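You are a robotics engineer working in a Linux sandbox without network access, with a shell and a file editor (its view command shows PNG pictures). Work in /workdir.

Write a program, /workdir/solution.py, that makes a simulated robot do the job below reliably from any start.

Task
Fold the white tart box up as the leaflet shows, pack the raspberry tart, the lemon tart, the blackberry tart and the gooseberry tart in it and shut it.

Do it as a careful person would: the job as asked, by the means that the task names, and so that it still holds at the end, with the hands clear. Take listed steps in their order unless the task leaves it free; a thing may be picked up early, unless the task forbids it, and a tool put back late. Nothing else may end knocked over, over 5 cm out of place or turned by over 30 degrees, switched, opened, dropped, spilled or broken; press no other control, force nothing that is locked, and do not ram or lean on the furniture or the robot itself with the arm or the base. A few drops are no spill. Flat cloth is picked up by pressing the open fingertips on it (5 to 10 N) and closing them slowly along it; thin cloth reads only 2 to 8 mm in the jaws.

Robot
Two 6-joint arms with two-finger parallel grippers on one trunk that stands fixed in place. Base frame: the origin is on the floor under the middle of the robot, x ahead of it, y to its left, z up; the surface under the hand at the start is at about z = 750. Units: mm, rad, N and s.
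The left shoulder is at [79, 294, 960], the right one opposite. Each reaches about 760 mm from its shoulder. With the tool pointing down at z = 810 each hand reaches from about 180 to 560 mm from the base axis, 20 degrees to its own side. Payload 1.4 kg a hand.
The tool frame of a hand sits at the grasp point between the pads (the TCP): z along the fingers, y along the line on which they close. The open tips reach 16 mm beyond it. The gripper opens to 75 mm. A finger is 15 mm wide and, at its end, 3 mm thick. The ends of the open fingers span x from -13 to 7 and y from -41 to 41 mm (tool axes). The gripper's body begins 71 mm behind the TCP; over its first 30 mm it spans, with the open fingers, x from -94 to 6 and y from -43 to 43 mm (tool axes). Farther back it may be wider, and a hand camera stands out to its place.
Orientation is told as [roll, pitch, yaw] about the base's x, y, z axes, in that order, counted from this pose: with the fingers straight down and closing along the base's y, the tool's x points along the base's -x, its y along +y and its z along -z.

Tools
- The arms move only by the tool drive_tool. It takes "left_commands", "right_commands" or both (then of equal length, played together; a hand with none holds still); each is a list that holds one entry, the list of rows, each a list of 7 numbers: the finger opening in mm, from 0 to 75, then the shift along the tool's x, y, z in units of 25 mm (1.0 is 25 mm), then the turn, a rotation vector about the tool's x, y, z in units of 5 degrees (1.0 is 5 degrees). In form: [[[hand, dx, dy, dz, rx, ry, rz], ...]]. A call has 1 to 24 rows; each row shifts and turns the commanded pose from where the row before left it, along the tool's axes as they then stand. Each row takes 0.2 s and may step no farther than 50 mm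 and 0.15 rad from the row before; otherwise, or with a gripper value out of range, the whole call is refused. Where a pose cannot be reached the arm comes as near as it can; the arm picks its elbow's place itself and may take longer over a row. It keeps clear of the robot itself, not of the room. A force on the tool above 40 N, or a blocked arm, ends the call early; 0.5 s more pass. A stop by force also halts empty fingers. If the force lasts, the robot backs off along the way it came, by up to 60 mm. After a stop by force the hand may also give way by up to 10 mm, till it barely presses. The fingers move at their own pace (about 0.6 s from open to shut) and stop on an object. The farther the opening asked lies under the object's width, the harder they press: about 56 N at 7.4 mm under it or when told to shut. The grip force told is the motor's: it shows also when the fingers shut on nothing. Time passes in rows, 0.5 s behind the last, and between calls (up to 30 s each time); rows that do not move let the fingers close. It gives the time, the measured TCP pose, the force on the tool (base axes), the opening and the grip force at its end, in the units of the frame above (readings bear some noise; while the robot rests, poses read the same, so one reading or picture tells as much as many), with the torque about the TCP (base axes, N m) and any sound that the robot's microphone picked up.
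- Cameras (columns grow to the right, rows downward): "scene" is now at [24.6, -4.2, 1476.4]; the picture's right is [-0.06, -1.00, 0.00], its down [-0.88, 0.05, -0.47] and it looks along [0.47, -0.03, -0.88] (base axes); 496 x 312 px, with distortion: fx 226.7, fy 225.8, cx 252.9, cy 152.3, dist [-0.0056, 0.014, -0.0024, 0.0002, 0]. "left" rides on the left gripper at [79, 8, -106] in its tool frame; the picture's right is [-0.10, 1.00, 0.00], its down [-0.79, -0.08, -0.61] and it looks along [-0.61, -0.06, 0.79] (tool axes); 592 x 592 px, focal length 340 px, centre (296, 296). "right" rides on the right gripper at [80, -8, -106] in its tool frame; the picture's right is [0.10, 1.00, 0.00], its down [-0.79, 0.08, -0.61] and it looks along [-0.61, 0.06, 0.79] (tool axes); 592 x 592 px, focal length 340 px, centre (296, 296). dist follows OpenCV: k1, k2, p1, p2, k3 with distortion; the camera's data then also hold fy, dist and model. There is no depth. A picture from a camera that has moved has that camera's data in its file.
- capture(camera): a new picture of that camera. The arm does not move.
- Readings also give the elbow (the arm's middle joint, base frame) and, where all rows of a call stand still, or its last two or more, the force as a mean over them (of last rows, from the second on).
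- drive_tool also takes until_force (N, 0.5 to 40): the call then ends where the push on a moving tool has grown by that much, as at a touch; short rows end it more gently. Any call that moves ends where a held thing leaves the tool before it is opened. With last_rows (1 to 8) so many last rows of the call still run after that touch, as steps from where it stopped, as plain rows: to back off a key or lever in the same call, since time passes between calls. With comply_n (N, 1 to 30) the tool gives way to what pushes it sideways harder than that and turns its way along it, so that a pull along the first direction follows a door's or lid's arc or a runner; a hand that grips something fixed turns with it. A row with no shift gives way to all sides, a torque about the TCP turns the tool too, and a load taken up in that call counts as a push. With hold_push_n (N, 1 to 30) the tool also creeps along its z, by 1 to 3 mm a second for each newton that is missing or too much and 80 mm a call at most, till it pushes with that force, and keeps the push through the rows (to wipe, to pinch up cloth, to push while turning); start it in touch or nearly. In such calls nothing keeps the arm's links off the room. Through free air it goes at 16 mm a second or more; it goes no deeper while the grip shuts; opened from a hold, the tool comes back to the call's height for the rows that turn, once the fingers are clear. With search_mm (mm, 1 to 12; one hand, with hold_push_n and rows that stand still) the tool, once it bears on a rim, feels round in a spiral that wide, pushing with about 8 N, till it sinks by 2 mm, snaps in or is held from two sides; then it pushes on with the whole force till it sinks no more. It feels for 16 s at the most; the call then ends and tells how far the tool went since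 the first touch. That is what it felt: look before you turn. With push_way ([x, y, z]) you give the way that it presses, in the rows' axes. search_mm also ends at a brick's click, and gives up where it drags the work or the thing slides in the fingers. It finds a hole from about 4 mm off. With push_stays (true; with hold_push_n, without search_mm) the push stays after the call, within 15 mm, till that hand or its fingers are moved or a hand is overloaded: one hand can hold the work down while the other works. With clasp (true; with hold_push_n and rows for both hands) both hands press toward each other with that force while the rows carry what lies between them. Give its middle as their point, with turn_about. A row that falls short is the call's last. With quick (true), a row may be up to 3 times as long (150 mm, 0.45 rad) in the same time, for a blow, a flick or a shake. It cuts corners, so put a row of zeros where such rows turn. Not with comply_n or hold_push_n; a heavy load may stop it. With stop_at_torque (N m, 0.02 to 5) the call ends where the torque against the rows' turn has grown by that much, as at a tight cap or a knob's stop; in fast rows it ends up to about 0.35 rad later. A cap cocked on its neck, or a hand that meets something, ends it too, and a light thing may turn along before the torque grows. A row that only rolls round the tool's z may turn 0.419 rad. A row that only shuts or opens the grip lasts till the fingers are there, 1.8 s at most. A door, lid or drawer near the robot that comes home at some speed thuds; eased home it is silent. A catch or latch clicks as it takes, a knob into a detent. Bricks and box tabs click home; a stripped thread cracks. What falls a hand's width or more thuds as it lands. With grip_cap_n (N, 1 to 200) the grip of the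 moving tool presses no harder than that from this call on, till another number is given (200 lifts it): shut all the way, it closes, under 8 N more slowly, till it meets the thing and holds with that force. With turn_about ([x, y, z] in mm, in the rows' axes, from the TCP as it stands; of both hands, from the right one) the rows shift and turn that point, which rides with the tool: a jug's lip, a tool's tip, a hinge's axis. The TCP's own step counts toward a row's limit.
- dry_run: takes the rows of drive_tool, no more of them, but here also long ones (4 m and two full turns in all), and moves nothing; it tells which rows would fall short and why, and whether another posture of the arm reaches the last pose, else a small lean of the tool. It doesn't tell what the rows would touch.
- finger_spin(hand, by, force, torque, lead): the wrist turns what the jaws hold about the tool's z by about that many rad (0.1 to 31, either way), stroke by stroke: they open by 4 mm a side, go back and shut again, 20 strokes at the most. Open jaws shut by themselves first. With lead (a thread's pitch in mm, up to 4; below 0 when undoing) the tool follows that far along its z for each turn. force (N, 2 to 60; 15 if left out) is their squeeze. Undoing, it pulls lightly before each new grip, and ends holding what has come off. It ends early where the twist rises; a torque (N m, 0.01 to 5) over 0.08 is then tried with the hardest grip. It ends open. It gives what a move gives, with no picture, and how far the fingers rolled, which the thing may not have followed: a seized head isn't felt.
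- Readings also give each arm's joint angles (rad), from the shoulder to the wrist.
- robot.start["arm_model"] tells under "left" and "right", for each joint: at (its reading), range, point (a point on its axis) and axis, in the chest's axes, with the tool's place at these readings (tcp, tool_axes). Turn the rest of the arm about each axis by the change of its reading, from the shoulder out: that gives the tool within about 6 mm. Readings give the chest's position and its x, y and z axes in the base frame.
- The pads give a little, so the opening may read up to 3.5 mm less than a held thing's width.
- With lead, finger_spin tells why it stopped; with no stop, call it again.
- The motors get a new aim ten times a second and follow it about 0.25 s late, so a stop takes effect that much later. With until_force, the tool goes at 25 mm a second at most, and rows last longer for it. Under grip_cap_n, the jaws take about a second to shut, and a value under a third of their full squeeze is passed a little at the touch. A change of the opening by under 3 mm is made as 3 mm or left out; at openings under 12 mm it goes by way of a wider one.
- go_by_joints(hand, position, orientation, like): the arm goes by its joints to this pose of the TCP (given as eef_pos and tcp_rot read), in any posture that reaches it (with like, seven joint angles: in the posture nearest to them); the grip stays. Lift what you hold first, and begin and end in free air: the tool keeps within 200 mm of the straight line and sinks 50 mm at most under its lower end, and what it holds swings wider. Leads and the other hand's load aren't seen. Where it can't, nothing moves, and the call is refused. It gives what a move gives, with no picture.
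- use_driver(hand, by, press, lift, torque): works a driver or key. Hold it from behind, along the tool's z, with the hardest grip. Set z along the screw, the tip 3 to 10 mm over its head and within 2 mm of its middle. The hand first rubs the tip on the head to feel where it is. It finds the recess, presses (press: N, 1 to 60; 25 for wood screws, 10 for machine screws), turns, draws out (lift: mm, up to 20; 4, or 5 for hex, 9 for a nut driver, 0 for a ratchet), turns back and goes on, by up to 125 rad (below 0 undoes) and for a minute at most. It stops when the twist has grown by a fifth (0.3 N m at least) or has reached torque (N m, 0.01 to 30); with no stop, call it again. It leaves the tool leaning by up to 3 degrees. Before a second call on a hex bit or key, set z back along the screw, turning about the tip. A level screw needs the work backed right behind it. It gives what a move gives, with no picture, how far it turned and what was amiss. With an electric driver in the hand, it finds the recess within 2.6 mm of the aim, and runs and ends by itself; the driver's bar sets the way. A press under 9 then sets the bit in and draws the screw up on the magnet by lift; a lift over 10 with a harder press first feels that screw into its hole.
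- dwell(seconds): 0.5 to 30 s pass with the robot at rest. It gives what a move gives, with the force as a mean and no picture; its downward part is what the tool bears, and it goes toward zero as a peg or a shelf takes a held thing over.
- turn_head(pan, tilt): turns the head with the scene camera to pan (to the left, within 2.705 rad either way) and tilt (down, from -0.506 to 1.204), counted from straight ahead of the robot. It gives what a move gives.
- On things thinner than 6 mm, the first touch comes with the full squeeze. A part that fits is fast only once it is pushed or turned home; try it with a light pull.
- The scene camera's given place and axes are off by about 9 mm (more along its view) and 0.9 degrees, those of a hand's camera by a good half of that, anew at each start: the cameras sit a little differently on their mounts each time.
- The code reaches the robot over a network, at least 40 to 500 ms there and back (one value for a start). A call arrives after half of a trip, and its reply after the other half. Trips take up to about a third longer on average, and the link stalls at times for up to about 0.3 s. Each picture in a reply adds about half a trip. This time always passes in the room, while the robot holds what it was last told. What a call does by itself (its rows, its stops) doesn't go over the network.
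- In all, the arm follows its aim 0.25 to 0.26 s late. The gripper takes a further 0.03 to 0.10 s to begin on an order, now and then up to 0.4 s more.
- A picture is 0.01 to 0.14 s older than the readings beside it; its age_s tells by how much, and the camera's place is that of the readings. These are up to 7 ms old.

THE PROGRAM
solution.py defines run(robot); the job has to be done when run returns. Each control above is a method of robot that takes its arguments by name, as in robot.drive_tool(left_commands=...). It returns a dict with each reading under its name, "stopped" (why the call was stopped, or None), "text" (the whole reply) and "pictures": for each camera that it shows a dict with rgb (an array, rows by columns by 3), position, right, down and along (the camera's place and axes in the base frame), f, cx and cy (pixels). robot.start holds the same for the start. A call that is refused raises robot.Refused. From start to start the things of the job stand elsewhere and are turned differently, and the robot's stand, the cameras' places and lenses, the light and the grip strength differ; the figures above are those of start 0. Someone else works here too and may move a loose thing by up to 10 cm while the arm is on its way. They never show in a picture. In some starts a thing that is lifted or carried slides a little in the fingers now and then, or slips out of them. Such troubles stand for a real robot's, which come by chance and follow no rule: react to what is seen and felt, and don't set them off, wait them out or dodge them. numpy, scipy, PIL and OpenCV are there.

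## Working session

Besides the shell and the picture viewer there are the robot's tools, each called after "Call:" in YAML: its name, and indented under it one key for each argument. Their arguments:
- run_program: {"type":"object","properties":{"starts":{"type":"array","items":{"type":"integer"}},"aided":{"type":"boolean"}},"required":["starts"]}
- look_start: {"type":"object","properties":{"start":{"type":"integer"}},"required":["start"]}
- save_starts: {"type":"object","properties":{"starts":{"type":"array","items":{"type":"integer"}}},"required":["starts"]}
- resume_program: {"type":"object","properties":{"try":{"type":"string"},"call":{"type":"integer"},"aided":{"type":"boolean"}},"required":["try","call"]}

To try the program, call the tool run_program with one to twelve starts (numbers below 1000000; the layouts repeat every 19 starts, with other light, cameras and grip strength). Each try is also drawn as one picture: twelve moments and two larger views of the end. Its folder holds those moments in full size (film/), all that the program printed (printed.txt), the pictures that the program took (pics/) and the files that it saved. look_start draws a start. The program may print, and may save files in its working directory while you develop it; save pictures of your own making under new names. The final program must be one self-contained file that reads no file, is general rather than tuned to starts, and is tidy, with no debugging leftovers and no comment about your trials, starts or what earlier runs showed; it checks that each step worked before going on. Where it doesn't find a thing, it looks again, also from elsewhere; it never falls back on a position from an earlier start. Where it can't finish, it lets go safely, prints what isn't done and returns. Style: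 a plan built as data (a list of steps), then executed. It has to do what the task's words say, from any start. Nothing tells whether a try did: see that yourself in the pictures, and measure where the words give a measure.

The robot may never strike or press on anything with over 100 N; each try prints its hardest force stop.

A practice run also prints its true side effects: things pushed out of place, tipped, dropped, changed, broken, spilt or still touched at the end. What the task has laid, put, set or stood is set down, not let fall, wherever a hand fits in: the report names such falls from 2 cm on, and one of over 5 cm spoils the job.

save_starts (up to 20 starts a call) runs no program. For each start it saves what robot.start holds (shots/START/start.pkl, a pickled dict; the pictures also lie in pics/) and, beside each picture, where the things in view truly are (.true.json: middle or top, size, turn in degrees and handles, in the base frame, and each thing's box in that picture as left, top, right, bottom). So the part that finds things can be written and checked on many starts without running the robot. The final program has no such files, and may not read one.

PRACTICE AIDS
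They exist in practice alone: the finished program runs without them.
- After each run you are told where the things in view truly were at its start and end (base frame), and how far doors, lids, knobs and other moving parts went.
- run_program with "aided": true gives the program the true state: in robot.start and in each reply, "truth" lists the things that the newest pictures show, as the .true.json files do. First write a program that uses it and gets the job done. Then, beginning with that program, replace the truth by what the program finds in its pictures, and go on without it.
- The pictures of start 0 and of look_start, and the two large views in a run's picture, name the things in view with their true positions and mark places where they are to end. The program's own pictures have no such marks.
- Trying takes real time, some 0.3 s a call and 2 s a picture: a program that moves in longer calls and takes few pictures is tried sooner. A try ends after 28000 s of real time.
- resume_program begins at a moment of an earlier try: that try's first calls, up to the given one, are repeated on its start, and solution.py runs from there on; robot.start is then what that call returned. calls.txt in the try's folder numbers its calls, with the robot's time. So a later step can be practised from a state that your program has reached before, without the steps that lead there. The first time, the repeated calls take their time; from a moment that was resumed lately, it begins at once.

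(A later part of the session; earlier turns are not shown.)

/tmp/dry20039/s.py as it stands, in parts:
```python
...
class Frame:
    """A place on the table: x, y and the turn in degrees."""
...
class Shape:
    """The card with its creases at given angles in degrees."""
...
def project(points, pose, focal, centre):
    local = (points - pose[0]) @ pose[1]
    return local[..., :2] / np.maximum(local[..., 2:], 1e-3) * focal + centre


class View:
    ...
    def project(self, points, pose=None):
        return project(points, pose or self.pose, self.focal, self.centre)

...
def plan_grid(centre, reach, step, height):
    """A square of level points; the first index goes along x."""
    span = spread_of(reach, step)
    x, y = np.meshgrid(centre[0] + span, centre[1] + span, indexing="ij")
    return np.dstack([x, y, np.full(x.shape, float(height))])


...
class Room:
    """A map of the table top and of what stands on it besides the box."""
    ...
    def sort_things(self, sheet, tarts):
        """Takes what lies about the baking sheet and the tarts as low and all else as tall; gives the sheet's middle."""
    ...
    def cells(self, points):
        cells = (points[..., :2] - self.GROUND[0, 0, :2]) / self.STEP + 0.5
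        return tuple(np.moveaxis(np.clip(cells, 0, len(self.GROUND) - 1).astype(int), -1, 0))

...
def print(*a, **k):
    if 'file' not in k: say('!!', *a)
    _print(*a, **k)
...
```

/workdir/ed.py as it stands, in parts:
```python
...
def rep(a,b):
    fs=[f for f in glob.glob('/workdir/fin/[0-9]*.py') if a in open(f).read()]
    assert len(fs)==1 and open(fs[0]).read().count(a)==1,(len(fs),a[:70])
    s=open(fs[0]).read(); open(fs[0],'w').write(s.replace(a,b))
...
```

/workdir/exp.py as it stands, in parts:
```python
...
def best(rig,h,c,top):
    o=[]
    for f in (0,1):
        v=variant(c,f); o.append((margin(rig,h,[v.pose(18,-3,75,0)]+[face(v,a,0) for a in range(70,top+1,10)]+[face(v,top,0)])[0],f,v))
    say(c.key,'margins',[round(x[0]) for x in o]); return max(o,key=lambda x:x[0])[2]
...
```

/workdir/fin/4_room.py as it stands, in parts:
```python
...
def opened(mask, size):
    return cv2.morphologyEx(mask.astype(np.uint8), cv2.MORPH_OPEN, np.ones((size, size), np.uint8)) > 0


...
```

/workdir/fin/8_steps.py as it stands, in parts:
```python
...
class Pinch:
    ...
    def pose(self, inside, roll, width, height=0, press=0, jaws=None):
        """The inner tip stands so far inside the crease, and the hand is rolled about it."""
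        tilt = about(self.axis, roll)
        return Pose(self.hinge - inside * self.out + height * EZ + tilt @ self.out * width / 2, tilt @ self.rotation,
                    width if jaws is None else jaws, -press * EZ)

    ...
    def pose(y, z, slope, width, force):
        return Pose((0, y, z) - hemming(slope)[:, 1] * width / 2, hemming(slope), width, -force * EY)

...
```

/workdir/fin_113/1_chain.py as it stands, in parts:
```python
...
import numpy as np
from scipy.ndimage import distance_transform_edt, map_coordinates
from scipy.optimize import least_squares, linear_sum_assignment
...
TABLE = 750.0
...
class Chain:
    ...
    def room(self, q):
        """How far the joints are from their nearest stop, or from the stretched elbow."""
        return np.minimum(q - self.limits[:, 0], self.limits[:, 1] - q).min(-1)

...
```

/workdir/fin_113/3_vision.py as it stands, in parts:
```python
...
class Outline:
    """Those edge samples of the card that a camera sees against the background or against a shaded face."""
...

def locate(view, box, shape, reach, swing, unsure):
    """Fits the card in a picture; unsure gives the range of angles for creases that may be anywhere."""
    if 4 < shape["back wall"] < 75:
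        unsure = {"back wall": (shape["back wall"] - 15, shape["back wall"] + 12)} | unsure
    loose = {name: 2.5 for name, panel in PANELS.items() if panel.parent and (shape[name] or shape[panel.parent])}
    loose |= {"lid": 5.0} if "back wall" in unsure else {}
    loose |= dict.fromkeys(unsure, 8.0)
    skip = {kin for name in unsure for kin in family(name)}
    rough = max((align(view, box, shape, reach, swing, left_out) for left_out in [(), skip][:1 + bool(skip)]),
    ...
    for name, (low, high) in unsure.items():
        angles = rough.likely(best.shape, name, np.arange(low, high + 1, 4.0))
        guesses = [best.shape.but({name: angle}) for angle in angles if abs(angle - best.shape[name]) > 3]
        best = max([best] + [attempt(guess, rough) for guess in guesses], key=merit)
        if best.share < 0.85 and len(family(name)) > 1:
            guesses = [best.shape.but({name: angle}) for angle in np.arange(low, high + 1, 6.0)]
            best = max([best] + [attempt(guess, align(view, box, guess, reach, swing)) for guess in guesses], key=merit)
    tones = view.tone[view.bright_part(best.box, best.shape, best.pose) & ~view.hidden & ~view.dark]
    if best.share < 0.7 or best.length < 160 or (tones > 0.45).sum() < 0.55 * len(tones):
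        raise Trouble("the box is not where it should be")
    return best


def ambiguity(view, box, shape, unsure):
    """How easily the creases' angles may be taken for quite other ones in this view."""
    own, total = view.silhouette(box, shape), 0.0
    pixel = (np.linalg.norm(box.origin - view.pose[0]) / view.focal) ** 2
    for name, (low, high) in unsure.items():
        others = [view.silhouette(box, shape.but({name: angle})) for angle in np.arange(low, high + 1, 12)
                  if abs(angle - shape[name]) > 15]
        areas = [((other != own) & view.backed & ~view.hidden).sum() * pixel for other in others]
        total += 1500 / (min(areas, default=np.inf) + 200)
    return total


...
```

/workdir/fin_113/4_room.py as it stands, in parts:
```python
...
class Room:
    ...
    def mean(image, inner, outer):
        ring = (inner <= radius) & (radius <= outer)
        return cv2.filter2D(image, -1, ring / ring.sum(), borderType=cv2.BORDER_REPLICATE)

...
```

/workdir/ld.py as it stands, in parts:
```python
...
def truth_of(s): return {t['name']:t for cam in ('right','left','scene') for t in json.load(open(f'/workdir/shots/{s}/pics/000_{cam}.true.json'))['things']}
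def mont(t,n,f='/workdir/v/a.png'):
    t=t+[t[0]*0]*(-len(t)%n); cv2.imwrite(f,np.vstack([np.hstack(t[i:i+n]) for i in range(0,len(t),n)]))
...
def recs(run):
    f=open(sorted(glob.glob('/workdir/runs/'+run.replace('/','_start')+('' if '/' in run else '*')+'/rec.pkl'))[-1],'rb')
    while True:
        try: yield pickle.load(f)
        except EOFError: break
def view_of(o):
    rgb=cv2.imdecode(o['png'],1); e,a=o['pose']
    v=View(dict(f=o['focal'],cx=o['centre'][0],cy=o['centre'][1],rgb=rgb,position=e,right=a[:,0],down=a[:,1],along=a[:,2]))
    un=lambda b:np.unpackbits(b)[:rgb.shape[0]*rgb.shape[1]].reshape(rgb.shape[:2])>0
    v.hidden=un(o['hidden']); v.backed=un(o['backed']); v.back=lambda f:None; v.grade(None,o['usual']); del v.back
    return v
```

```bash
cd /workdir; for r in 114_start4 114_start6 114_start18 114_start8 111_start0 111_start5; do echo $r; awk '/^== 10/,/^== 12/' runs/$r/log.txt | grep -E 'g\[-?[0-9]+,-[0-9]+,[0-9]\]|g\[-?[0-9]+,-2[0-9]+,[12][0-9]\]' | sed -E 's/ (FBe|FFe|NBe|NFe|FS|NS|FW|IW|WT|BW|LID)-?[0-9]+//g; s/B\[[^ ]*//' | head -12; done
```

```text
114_start4
 #335 r g[-74,-240,3] e[-2,0,0] w74.7 G0 F[-2,3,14]  FWg67 NW66
 #336 r g[-74,-240,3] e[-1,1,-1] w74.7 G0 F[-6,2,25]  FWg67 NW66
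 #338 r g[-46,-240,5] e[-9,2,1] w19.1 G2 F[2,1,16]  FWg67 NW164
 #340 r g[-74,-240,3] e[-10,0,1] w74.5 G0 F[-4,4,15]  FWg67 NW98
 #341 r g[-81,-240,11] e[1,1,-1] w40.0 G0 F[1,-1,-4]  FWg67 NW98
 #342 r g[-81,-240,11] e[-1,-1,0] w2.0 G58 F[3,1,-1]  FWg67 NW92
 #351 r g[74,-240,3] e[0,-1,0] w75.1 G0 F[0,1,4]  FWg67 NW91
 #352 r g[74,-240,3] e[0,0,-1] w74.7 G0 F[3,1,21]  FWg67 NW91
 #354 r g[46,-240,5] e[5,0,0] w20.0 G0 F[-1,2,21]  FWg164 NW91
 #356 r g[74,-240,3] e[5,0,0] w74.5 G0 F[-4,0,2]  FWg98 NW91
 #357 r g[81,-240,11] e[-1,-1,-4] w39.8 G0 F[1,0,-3]  FWg98 NW91
 #358 r g[81,-240,11] e[0,0,-3] w2.0 G58 F[2,2,0]  FWg92 NW91
114_start6
 #349 r g[-74,-240,3] e[-2,0,2] w74.9 G0 F[-1,2,2]  FWg67 NW64
 #350 r g[-74,-240,3] e[0,2,1] w74.9 G0 F[-3,-1,20]  FWg67 NW64
 #352 r g[-46,-240,5] e[-6,2,3] w18.3 G3 F[3,2,16]  FWg67 NW166
 #354 r g[-74,-240,3] e[-6,0,2] w73.7 G0 F[0,2,7]  FWg67 NW99
 #355 r g[-81,-240,11] e[3,1,2] w40.2 G0 F[-1,0,-3]  FWg67 NW99
 #356 r g[-81,-240,11] e[1,1,4] w2.0 G57 F[-2,-1,1]  FWg67 NW92
 #366 r g[-74,-240,3] e[-4,-1,2] w74.5 G0 F[-1,1,5]  FWg67 NW91
 #367 r g[-74,-240,3] e[-3,-1,2] w74.1 G0 F[-4,5,25]  FWg67 NW91
 #369 r g[-46,-240,5] e[-7,0,3] w19.9 G2 F[3,2,19]  FWg67 NW163
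 #371 r g[-74,-240,3] e[-6,-1,3] w72.9 G0 F[-1,3,8]  FWg67 NW99
 #372 r g[-81,-240,11] e[0,-1,1] w39.8 G0 F[0,1,-3]  FWg67 NW99
 #373 r g[-81,-240,11] e[0,1,1] w2.0 G56 F[-1,0,0]  FWg67 NW92
114_start18
 #367 r g[-2,-211,28] e[-4,3,2] w2.0 G59 F[-3,4,3]  FWg65 NW64
 #377 r g[-74,-240,3] e[-5,0,3] w74.8 G0 F[-3,3,12]  FWg65 NW64
 #378 r g[-74,-240,3] e[-5,1,2] w74.5 G0 F[-5,3,28]  FWg65 NW64
 #380 r g[-46,-240,5] e[-11,2,4] w20.0 G17 F[3,2,24]  FWg65 NW155
 #382 r g[-74,-240,3] e[-9,1,3] w74.5 G0 F[-3,5,17]  FWg65 NW92
 #383 r g[-81,-240,11] e[1,1,1] w40.3 G0 F[1,0,-2]  FWg65 NW92
 #384 r g[-81,-240,11] e[-1,1,2] w2.0 G59 F[3,0,0]  FWg65 NW92
 #395 r g[74,-240,3] e[-1,0,1] w75.1 G0 F[-1,1,4]  FWg65 NW91
 #396 r g[74,-240,3] e[0,1,1] w74.8 G0 F[1,-1,23]  FWg65 NW91
 #398 r g[46,-240,5] e[5,2,2] w19.4 G0 F[-1,-2,21]  FWg167 NW91
 #400 r g[74,-240,3] e[2,2,1] w74.8 G0 F[-4,-1,3]  FWg100 NW91
 #401 r g[81,-240,11] e[0,-1,0] w40.0 G0 F[1,0,-3]  FWg100 NW91
114_start8
 #362 r g[-74,-240,3] e[-4,-1,2] w74.8 G0 F[-1,0,9]  FWg67 NW63
 #363 r g[-74,-240,3] e[-3,-1,2] w74.5 G0 F[-4,2,24]  FWg67 NW63
 #365 r g[-46,-240,5] e[-9,2,2] w19.7 G0 F[1,1,16]  FWg67 NW163
 #367 r g[-74,-240,3] e[-8,0,3] w73.4 G0 F[-1,2,8]  FWg67 NW98
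 #368 r g[-81,-240,11] e[2,-1,1] w40.0 G0 F[0,1,-3]  FWg67 NW98
 #369 r g[-81,-240,11] e[0,0,2] w1.9 G59 F[0,0,0]  FWg67 NW92
 #379 r g[74,-240,3] e[-2,0,3] w75.1 G0 F[0,1,5]  FWg67 NW91
 #380 r g[74,-240,3] e[-2,1,3] w74.8 G0 F[1,2,23]  FWg67 NW91
 #382 r g[57,-240,25] e[0,0,0] w43.7 G1 F[0,0,4]  FWg109 NW91
 #383 r g[57,-240,25] e[5,0,4] w60.2 G0 F[-3,3,8]  FWg70 NW91
 #399 r g[74,-240,17] e[-5,-1,-3] w75.1 G0 F[-3,0,4]  FWg70 NW91
 #400 r g[74,-240,17] e[0,0,-3] w75.1 G0 F[-4,-1,2]  FWg70 NW91
111_start0
 #299 r g[-74,-240,3] e[1,-4,0] w74.6 G0 F[-2,1,6]  FWg66 NW66
 #300 r g[-74,-240,3] e[1,-2,0] w74.4 G0 F[-3,4,19]  FWg66 NW66
 #302 r g[-46,-240,5] e[-4,-1,1] w17.9 G0 F[0,3,16]  FWg66 NW170
 #304 r g[-71,-240,10] e[-4,-1,1] w69.7 G0 F[-2,5,20]  FWg66 NW102
 #313 r g[74,-240,3] e[-1,-2,2] w74.9 G0 F[0,0,3]  FWg66 NW102
 #314 r g[74,-240,3] e[-1,0,1] w74.6 G0 F[1,-1,20]  FWg66 NW102
 #316 r g[46,-240,5] e[2,0,2] w19.5 G0 F[0,-1,18]  FWg168 NW102
 #318 r g[71,-240,10] e[1,1,3] w69.7 G0 F[2,-1,15]  FWg100 NW102
111_start5
 #307 r g[-74,-240,3] e[0,-2,2] w74.9 G0 F[-1,0,5]  FWg64 NW61
 #308 r g[-74,-240,3] e[1,-1,1] w74.8 G0 F[-4,1,20]  FWg64 NW61
 #310 r g[-46,-240,5] e[-7,0,2] w19.1 G0 F[1,3,15]  FWg64 NW167
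 #312 r g[-72,-240,9] e[-5,0,2] w71.8 G0 F[-2,4,18]  FWg64 NW100
 #321 r g[74,-240,3] e[1,-3,5] w74.9 G0 F[-2,1,8]  FWg54 NW100
 #322 r g[74,-240,3] e[0,-1,3] w74.6 G0 F[2,2,24]  FWg54 NW100
 #324 r g[46,-240,5] e[7,-2,5] w17.8 G0 F[-1,4,26]  FWg166 NW100
 #326 r g[71,-240,10] e[6,-1,5] w70.2 G0 F[2,3,24]  FWg99 NW100
```

```bash
cd /workdir; python3 ov.py 114/8 229,279,287,478 330 full; cp v/a.png v/b.png; python3 ov.py 114/6 263,519 330 full;  cp v/a.png v/c.png; python3 ov.py 114/18 156,219 330 full; python3 -c "
import cv2,numpy as np
a=[cv2.imread(f'/workdir/v/{k}.png') for k in 'bca']; print([x.shape for x in a])
T=[x[i:i+330,j:j+330] for x in a for i in range(0,x.shape[0],330) for j in range(0,x.shape[1],330)]; T=[t for t in T if t.any()]
cv2.imwrite('/workdir/v/a.png',np.vstack([np.hstack(T[:4]),np.hstack(T[4:8])]))"
```

```text
229 Trouble('the box is not where it should be')
279 Trouble('the box is not where it should be')
287 Trouble('the box is not where it should be')
478 Trouble('the box is not where it should be')
263 Trouble('the box is not where it should be')
519 Trouble('the box is not where it should be')
156 Trouble('the box is not where it should be')
219 Trouble('the box is not where it should be')
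[(660, 660, 3), (330, 660, 3), (330, 660, 3)]
```

View /workdir/v/a.png

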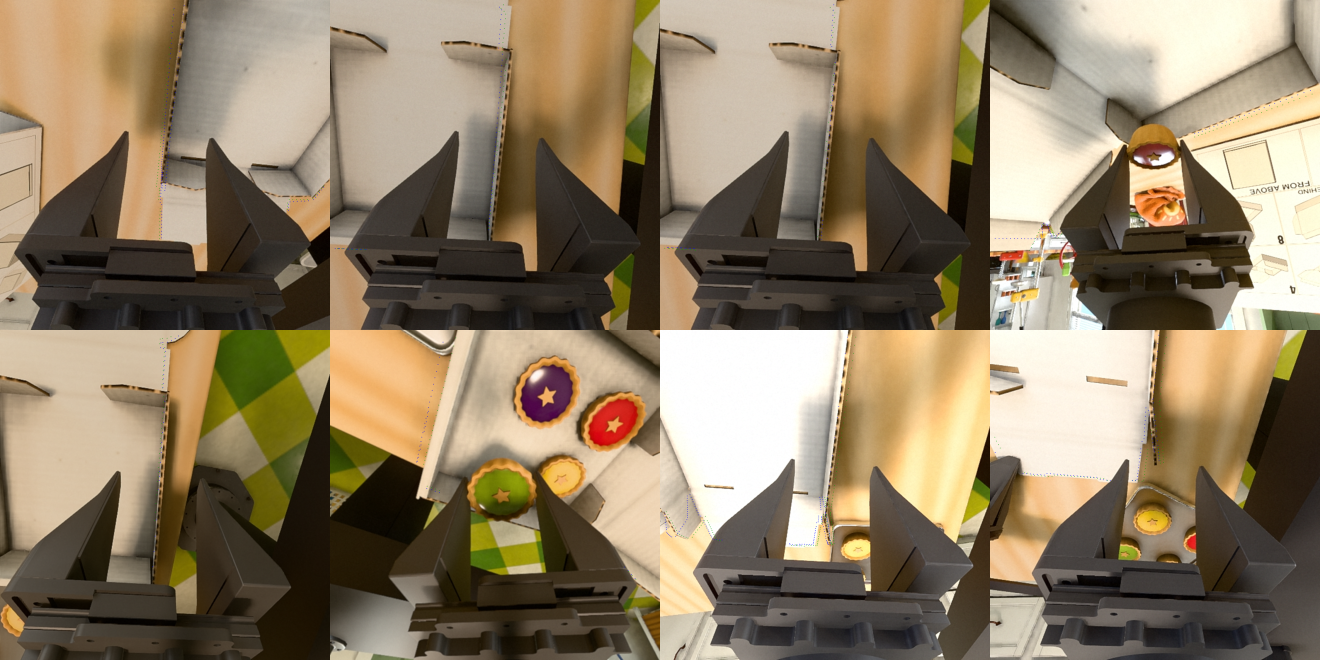

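```bash
cd /workdir; cat > t_a.py <<'E'
from ld import *
src=open('fin/3_vision.py').read(); a=src.index('def locate'); b=src.index('def ambiguity')
exec(src[a:b].replace('''    if best.share < 0.7 or''','''    best.ok=(tones > 0.45).mean(); return best
    if best.share < 0.7 or'''))
import re
for d in sorted(glob.glob('runs/11[14]_start*')):
    run=d.split('/')[1].replace('_start','/')
    ns=[int(m[1]) for l in open(d+'/log.txt') if (m:=re.match(r'\? #(\d+)',l))]
    R=list(recs(run)); L={r['n']:r['args'] for r in R if r['control']=='locate'}
    for o in R:
        if o['control']=='view' and o['n'] in ns:
            v=view_of(o); box=Frame(*o['box']); f=locate(v,box,Shape(o['angles']),*L[o['n']]); ol=Outline(v,v.pose,box,f.shape)
            print(run,o['n'],'step',o['step'],L[o['n']][:2],f'share{f.share:.2f} len{f.length:.0f} tones{f.ok:.2f} all{4*len(ol.points)} sure{4*ol.sure.sum()}',(f.box.values-box.values).round().tolist(),(f.pose[0]-v.pose[0]).round().tolist())
E
python3 t_a.py; ./N 114/8 461 487 | ./C | grep -v '^ *#[0-9]* [lr] g' ; ./N 114/6 478 562 | ./C | grep -v 'e\[-\?[0-5],-\?[0-5],-\?[0-5]\].*\] *$'
```

```text
111/0 321 step 11 (45, 12) share0.64 len660 tones0.80 all1636 sure604 [45.0, 30.0, 0.0] [-1.0, -0.0, -1.0]
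111/0 323 step 11 (45, 12) share0.66 len524 tones0.84 all1588 sure552 [8.0, 12.0, -3.0] [-0.0, -0.0, -2.0]
111/0 327 step 12 (25, 6) share0.01 len4 tones1.00 all796 sure248 [-7.0, -3.0, -0.0] [0.0, 0.0, 0.0]
111/1 118 step 3 (25, 6) share0.61 len284 tones0.96 all772 sure164 [1.0, 6.0, 1.0] [-0.0, -0.0, 0.0]
111/5 315 step 10 (45, 12) share0.45 len444 tones0.80 all1300 sure828 [-9.0, -3.0, 4.0] [0.0, 0.0, -2.0]
111/5 329 step 11 (45, 12) share0.51 len444 tones0.79 all1336 sure820 [16.0, 20.0, 5.0] [-0.0, -0.0, -2.0]
111/5 331 step 11 (45, 12) share0.52 len568 tones0.81 all1520 sure616 [1.0, 3.0, -2.0] [-0.0, -0.0, 2.0]
111/5 335 step 12 (25, 6) share0.38 len48 tones0.99 all624 sure148 [7.0, -1.0, 1.0] [-0.0, 0.0, -0.0]
114/18 156 step 4 (25, 6) share0.65 len280 tones0.99 all632 sure452 [-1.0, 2.0, -0.0] [0.0, -0.0, -1.0]
114/18 219 step 4 (25, 6) share0.51 len156 tones0.94 all340 sure340 [-2.0, 3.0, -0.0] [0.0, -0.0, -0.0]
114/6 105 step 3 (12, 3) share1.00 len120 tones1.00 all140 sure140 [-0.0, -0.0, 1.0] [0.0, 0.0, 0.0]
114/6 263 step 7 (25, 6) share0.94 len136 tones0.99 all384 sure68 [-1.0, -1.0, -0.0] [0.0, 0.0, -0.0]
114/6 271 step 7 (25, 6) share0.65 len68 tones0.97 all152 sure152 [-2.0, 1.0, -1.0] [0.0, -0.0, 0.0]
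114/6 519 step 17 (15, 4) share0.87 len136 tones0.81 all160 sure120 [-6.0, -7.0, 0.0] [1.0, 1.0, -1.0]
114/8 53 step 2 (12, 3) share0.84 len144 tones1.00 all148 sure148 [2.0, -3.0, -0.0] [-0.0, 1.0, 0.0]
114/8 112 step 3 (12, 3) share1.00 len124 tones1.00 all164 sure164 [3.0, 2.0, 0.0] [-0.0, -0.0, -0.0]
114/8 229 step 6 (25, 6) share0.89 len136 tones0.99 all532 sure124 [-4.0, -9.0, -2.0] [0.0, 0.0, 2.0]
114/8 279 step 7 (25, 6) share0.95 len152 tones0.99 all468 sure100 [-5.0, -2.0, -1.0] [0.0, 0.0, -1.0]
114/8 287 step 7 (25, 6) share0.95 len152 tones0.99 all192 sure192 [0.0, 1.0, -1.0] [-0.0, -0.0, 1.0]
114/8 387 step 11 (140, 35) share0.72 len976 tones0.92 all2380 sure1176 [25.0, -11.0, -11.0] [-0.0, 0.0, 2.0]
114/8 389 step 11 (25, 6) share0.00 len0 tones0.61 all244 sure212 [0.0, 0.0, 0.0] [0.0, 0.0, 0.0]
114/8 478 step 14 (15, 4) share1.00 len140 tones0.95 all244 sure100 [-4.0, -1.0, 0.0] [0.0, 0.0, 0.0]
= #462 scene r140 share0.91 len1680 moved[-2,-3,1] err[-2,-3,1] cam[0,0,1] FL=114/54
* find_tarts r[-8,-9] l[-5,-7] b[-9,-9] g[-8,-7] sheet[412,278]
* best_place [416,-107,-3]->[416,-107,-3] hint(410, -130, 0) worth[14,15,16,19,20,17,17,20] space102
== 14 pack the raspberry tart #462 t1415
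= #463 scene r140 share0.91 len1684 moved[0,0,0] err[-2,-3,1] cam[0,0,1] FL=114/54
* find_tarts r[-8,-9] l[-5,-7] b[-9,-9] g[-8,-7] sheet[412,278]
= #465 hand r45 share1.00 len1264 moved[0,2,-1] err[-2,-1,0] cam[0,0,1] FL=114/54
* best_route left comfort4 cost6 at[36,-37,11]
* spot_tarts r[-39,417]/[-29,416,13] l[-116,387]/[-110,386,13] b[-12,340]/[1,335,13] g[-88,310]/[-80,305,13]
* spot_tarts r[-35,419]/[-29,416,13] l[-112,391]/[-110,386,13] b[-5,340]/[1,335,13] g[-83,314]/[-80,305,13]
? #478 locate failed r15
#479 dwell
!! pack the raspberry tart: the left hand cannot reach far enough
!! CRASH
== end #487 t1478
== 16 pack the blackberry tart #478 t1296 B[359,-132,6]z756 BW36 FL53 FWg92 LID-2 NW90
= #480 scene r140 share0.89 len1532 moved[1,0,2] err[-1,-6,1] cam[0,0,0] FWg=98/92
* find_tarts r[-6,0] l[-6,-1] b[-10,1] g[-10,2] sheet[459,68]
= #482 hand r45 share1.00 len1416 moved[0,6,-1] err[-1,0,0] cam[0,0,2] FS=98/92 FW=82/90 FWg=98/92
* best_route left comfort4 cost1 at[37,34,12]
#484 l g[148,220,94] e[2,-6,0] w74 G0 F[-7,6,-2]
* spot_tarts b[148,223]/[156,214,13] g[141,139]/[149,128,13]
* spot_tarts b[148,223]/[156,214,13]
#492 l g[150,225,12] e[0,-1,-3] w46 G2 F[4,-2,2] B[359,-133,6]z756
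= #495 hand r15 share0.93 len672 moved[-4,-8,1] err[-5,-8,0] cam[0,1,1] FW=82/90 FWg=98/92
#499 l g[37,34,12] e[1,-3,-1] w61 G0 F[3,-7,5] B[358,-131,6]z756
#500 l g[37,34,94] e[-4,8,-22] w61 G0 F[1,-2,0] BW34
* spot_tarts r[36,-41]/[36,-48,14] l[-36,-33]/[-32,-42,15] b[28,27]/[30,20,18]
== 17 pack the gooseberry tart #501 t1344
= #504 scene r140 share0.88 len1544 moved[3,5,1] err[-1,-5,1] cam[0,0,0] FS=98/92 FW=83/90 FWg=99/92
* find_tarts r[-9,10] l[-5,-2] b[-7,-3] g[-10,2] sheet[458,72]
= #506 hand r45 share1.00 len1464 moved[1,5,-1] err[-1,0,0] cam[0,0,3] FS=98/92 FW=81/90 FWg=99/92
* best_route left comfort21 cost2 at[-33,34,12]
* spot_tarts g[144,135]/[149,129,13]
* spot_tarts g[145,136]/[149,129,13]
#516 l g[148,137,12] e[-1,0,-6] w49 G2 F[4,-4,0]
#517 l g[148,137,72] e[0,1,-6] w49 G2 F[2,-1,-2]
? #519 locate failed r15
= #521 hand r110 share0.86 len288 moved[-4,-9,0] err[-4,-9,0] cam[0,0,4] FW=83/90 FWg=99/92
* spot_tarts r[23,-42]/[37,-45,12] l[-43,-35]/[-30,-43,12] b[19,28]/[31,22,12] g[-48,30]/[-34,23,12]
!! pack the gooseberry tart: the gooseberry tart is not in its place
= #533 scene r140 share0.87 len1424 moved[-10,7,0] err[-5,-2,2] cam[0,0,0] FWg=99/92
= #535 hand r20 share1.00 len1428 moved[3,8,-2] err[-3,7,0] cam[0,-1,0] FS=98/92 FW=83/90
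= #537 scene r140 share0.89 len1464 moved[-2,-9,2] err[-4,-2,2] cam[0,0,0] FS=99/92 FWg=98/92
* find_tarts r[1,9] l[4,-1] b[1,-3] g[-5,3] sheet[462,71]
= #539 hand r45 share1.00 len1516 moved[1,9,-2] err[-3,7,0] cam[0,0,0] FS=98/92 FW=82/90
* best_route right comfort53 cost1 at[-38,34,12]
* spot_tarts r[33,-46]/[37,-45,12] l[-34,-46]/[-30,-43,12] b[25,20]/[31,22,12] g[-38,20]/[-34,23,12]
* spot_tarts r[33,-48]/[37,-45,12] l[-36,-41]/[-30,-43,12] b[26,19]/[31,22,12] g[-37,20]/[-34,23,12]
= #550 hand r15 share0.88 len536 moved[-3,-11,1] err[-6,-4,1] cam[0,1,0] FW=82/90
* spot_tarts r[35,-37]/[36,-45,12] l[-33,-30]/[-30,-43,12] b[29,30]/[31,22,12] g[-37,31]/[-37,24,12]
== 18 see that all four are in #556 t1463
= #558 hand r45 share0.93 len928 moved[5,-1,0] err[-1,-5,1] cam[0,0,2] FS=98/92 FW=83/90
* choose right comfort49 cost0 at[-3,0,142]
* spot_tarts r[31,-38]/[36,-45,12] l[-34,-35]/[-30,-43,12] b[27,29]/[31,22,12] g[-40,32]/[-37,24,12]
== 19 shut the lid #560 t1469
* best_place [348,-137,5]->[350,-155,8] hint(410, -130, 0) worth[15,17,17,20] space-5
* choose right comfort30 cost0 near side al0 lean0 f-1
= #562 hand r25 share0.90 len340 moved[-1,4,-1] err[-2,-1,0] cam[0,0,0] FS=98/92 FW=83/90
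```

```bash
cd /workdir; grep -E '^(==|\* best_place)' runs/114_start6/log.txt | sed -n 12,40p | ./C | cut -c1-120; cat t_sheet.py | head -30; python3 - <<'E'
from ld import *
for run in ('114/18','114/6'):
    last=None
    for o in recs(run):
        if 'r' in o:
            for t in o['r'].get('truth',[]):
                if t['name'] in('small baking sheet','tart box leaflet'):
                    k=(t['name'][:5],*np.round(t['centre'][:2]).tolist(),round(t['yaw']))
                    last=last or {}
                    if k[0] not in last or np.abs(np.array(k[1:])-last[k[0]][1:]).max()>2: print(run,o['n'],k); last[k[0]]=k
E
```

```text
== 5 raise the front wall #201 t526 B[368,-337,1] FFe82 NFe82
* best_place [369,-333,1]->[369,-333,1] hint(390, -275, 5) worth[18] space30 
== 6 lock the inner wall #216 t573 B[371,-336,1] FFe82 FS85 FW43 NFe85
* best_place [370,-334,2]->[365,-185,6] hint(380, -185, -10) worth[18,20] space12 
== 7 raise the back wall #260 t680 B[370,-187,6] IW100
* best_place [368,-184,6]->[395,-150,-18] hint(380, -100, -10) worth[17] space22 
* best_place [368,-185,6]->[395,-150,-18] hint(380, -100, -10) worth[17] space22 
* best_place [367,-185,6]->[395,-150,-18] hint(380, -100, -10) worth[16] space22 
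== 8 start the near wing #291 t770 B[394,-147,-16]z757 BW34 LID-2
* best_place [389,-159,-15]->[410,-195,28] hint(410, -170, 12) worth[18] space24 18s
== 9 start the far wing #312 t850 B[419,-193,25] BW34 LID-2 NW64
* best_place [416,-188,26]->[515,-175,-70] hint(410, -150, -70) worth[18] space14 6s
== 10 press the near wing in #335 t920 B[523,-183,-73] BW32 FWg67 NW64
* best_place [516,-179,-72]->[475,-185,-26] hint(400, -110, -10) worth[20,20] space21 
* best_place [473,-186,-28]->[473,-186,-28] hint(400, -110, -10) worth[20,20] space21 
* best_place [481,-191,-30]->[481,-191,-30] hint(400, -110, -10) worth[19,18] space18 
== 11 press the far wing in #395 t1090 B[489,-199,-32] BW34 FWg67 LID-2 NW90
* best_place [487,-193,-32]->[487,-193,-32] hint(400, -110, -10) worth[20,17] space21 
== 12 fold the flap in #413 t1137 B[491,-198,-33] BW35 FWg92 LID-3 NW90
* best_place [487,-193,-32]->[487,-193,-32] hint(410, -130, 0) worth[20] space22 
== 13 set the box ready #424 t1174 B[496,-204,-34] BW34 FL53 FWg92 NW90
* best_place [489,-201,-33]->[350,-130,8] hint(410, -130, 0) worth[18,19,18,16,19,20,17,20] space-5 
== 14 pack the raspberry tart #435 t1202 B[359,-132,6]z756 BW36 FL53 FWg92 NW90
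== 15 pack the lemon tart #457 t1250 B[359,-132,6]z756 BW36 FL53 FWg92 LID-2 NW90
== 16 pack the blackberry tart #478 t1296 B[359,-132,6]z756 BW36 FL53 FWg92 LID-2 NW90
== 17 pack the gooseberry tart #501 t1344 B[358,-131,6]z756 BW34 FL53 FWg92 LID-2 NW90
== 18 see that all four are in #556 t1463 B[349,-132,4] BW34 FL53 FWg92 LID-2 NW90
== 19 shut the lid #560 t1469 B[349,-132,4] BW34 FL53 FWg92 LID-2 NW90
* best_place [348,-137,5]->[350,-155,8] hint(410, -130, 0) worth[15,17,17,20] space-5 
from ld import *
last={}
for o in recs(sys.argv[1]):
    if o['control']=='view':
        for k,t in o['T'].items():
            c=np.array(t['centre'])
            if k in last and np.linalg.norm(c-last[k])>2 and k=='small': print(o['n'],k,last[k],c,t['yaw'])
            last[k]=c
114/18 1 ('tart ', 613.0, -284.0, -87)
114/18 16 ('small', 283.0, 97.0, -16)
114/18 172 ('small', 254.0, 107.0, -33)
114/18 177 ('tart ', 620.0, -285.0, -89)
114/6 16 ('small', 447.0, 28.0, -78)
114/6 318 ('small', 455.0, 41.0, -83)
114/6 440 ('small', 450.0, 53.0, -89)
114/6 544 ('small', 449.0, 56.0, -89)
```

```bash
cd /workdir; python3 - <<'E'
from ed import *
rep('''    return cv2.morphologyEx(mask.astype(np.uint8), cv2.MORPH_OPEN, np.ones((size, size), np.uint8)) > 0''','''    return binary_opening(mask, np.ones((size, size), bool))''')
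E
head -30 fin/1_chain.py; cat > t_room.py <<'E'
from ld import *
ims=[]
for a in sys.argv[1:]:
    run,n=a.split(':')
    o=[o for o in recs(run) if o['control']=='view' and o['camera']=='scene' and o['n']>=int(n)][0]
    v=view_of(o); f=locate(v,Frame(*o['box']),Shape(o['angles']),140,35,{}); room=Room(v,f.box,f.shape)
    sh=o['T'].get('small') or truth_of(int(run.split('/')[1])%19)['small baking sheet']; c=np.array(sh['centre'],float); s=room.sort_things(c,[])
    pts=plan_grid(c,200,1,TABLE); cols,rows=np.moveaxis(v.project(pts).astype(np.float32),-1,0)
    im=cv2.remap(v.rgb,cols,rows,cv2.INTER_LINEAR)[...,::-1].copy(); cells=room.cells(pts)
    for (ch,top),col in zip(room.obstacles,((255,0,0),(0,0,255))):
        m=(ch[cells]==0).astype(np.uint8); cv2.drawContours(im,cv2.findContours(m,cv2.RETR_LIST,cv2.CHAIN_APPROX_NONE)[0],-1,col,1)
    ims.append(im[::-1,::-1].copy()); print(a,o['n'],(s-c)[:2].round())
mont(ims,4)
E
sed -i 's/from scipy.ndimage import /from scipy.ndimage import binary_opening, /' fin/1_chain.py; python3 t_room.py 114/6:30 114/6:424 114/18:30 114/18:135 114/8:30 113/15:30 113/17:30 113/4:30
```

```text
"""Folds the tart box as its leaflet shows, packs the four tarts in it and shuts the lid. Units: mm, N, s."""
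import re
from collections import namedtuple
from contextlib import suppress
from copy import copy
from itertools import product

import cv2
import numpy as np
from scipy.ndimage import distance_transform_edt, map_coordinates
from scipy.optimize import least_squares, linear_sum_assignment
from scipy.spatial.transform import Rotation

HANDS = ("left", "right")
OTHER = {"left": "right", "right": "left"}
TABLE = 750.0
CARD = 3.0
DOWN = np.diag([-1.0, 1.0, -1.0])
TIP = np.array([1.0, 0.0, 16.0])
CAMERA = np.array([79.0, 0.0, -122.0])
EX, EY, EZ = np.eye(3)


class Trouble(Exception):
    """Something has not gone as it should."""


# ---------------------------------------------------------------- poses and kinematics


114/6:30 32 [14.  9.]
114/6:424 426 [ 6. 15.]
114/18:30 34 [-11.   7.]Traceback (most recent call last):
  File "/workdir/t_room.py", line 6, in <module>
    v=view_of(o); f=locate(v,Frame(*o['box']),Shape(o['angles']),140,35,{}); room=Room(v,f.box,f.shape)
                    ~~~~~~^^^^^^^^^^^^^^^^^^^^^^^^^^^^^^^^^^^^^^^^^^^^^^^^^
  File "/workdir/fin/3_vision.py", line 296, in locate
    raise Trouble("the box is not where it should be")
ld.Trouble: the box is not where it should be
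```

View /workdir/v/a.png

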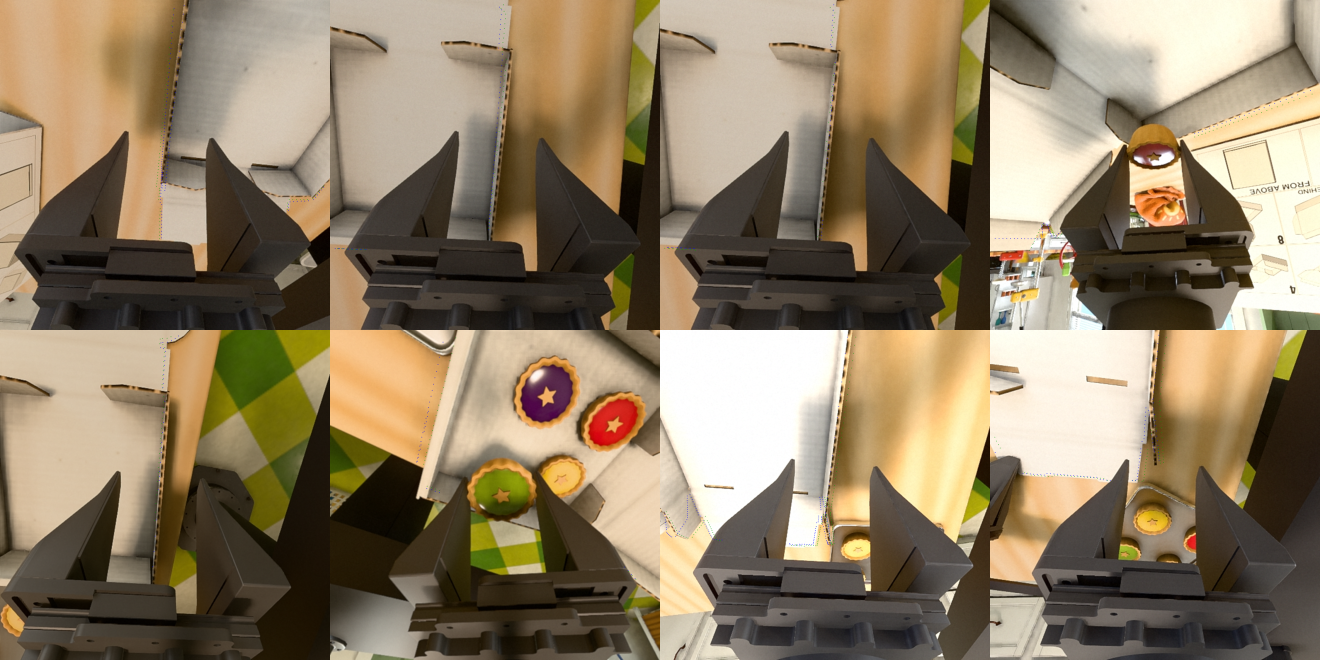

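```bash
cd /workdir; python3 - <<'E'
s=open('t_room.py').read()
s=s.replace("f=locate(v,Frame(*o['box']),Shape(o['angles']),140,35,{});","f=locate(v,Frame(*o['box']),Shape(o['angles']),*[r['args'] for r in recs(run) if r['control']=='locate' and r['n']==o['n']][0]);")
open('t_room.py','w').write(s)
E
python3 t_room.py 114/6:30 114/6:424 114/18:30 114/18:157 114/8:30 113/15:30 113/17:30 113/4:30 && cp v/a.png v/room.png
```

```text
114/6:30 32 [14.  9.]
114/6:424 426 [ 6. 15.]
114/18:30 34 [-11.   7.]
114/18:157 160 [ 1. 10.]
114/8:30 32 [30. 23.]
113/15:30 32 [-8. 14.]
113/17:30 32 [18. 16.]
113/4:30 33 [ 2. -2.]
```

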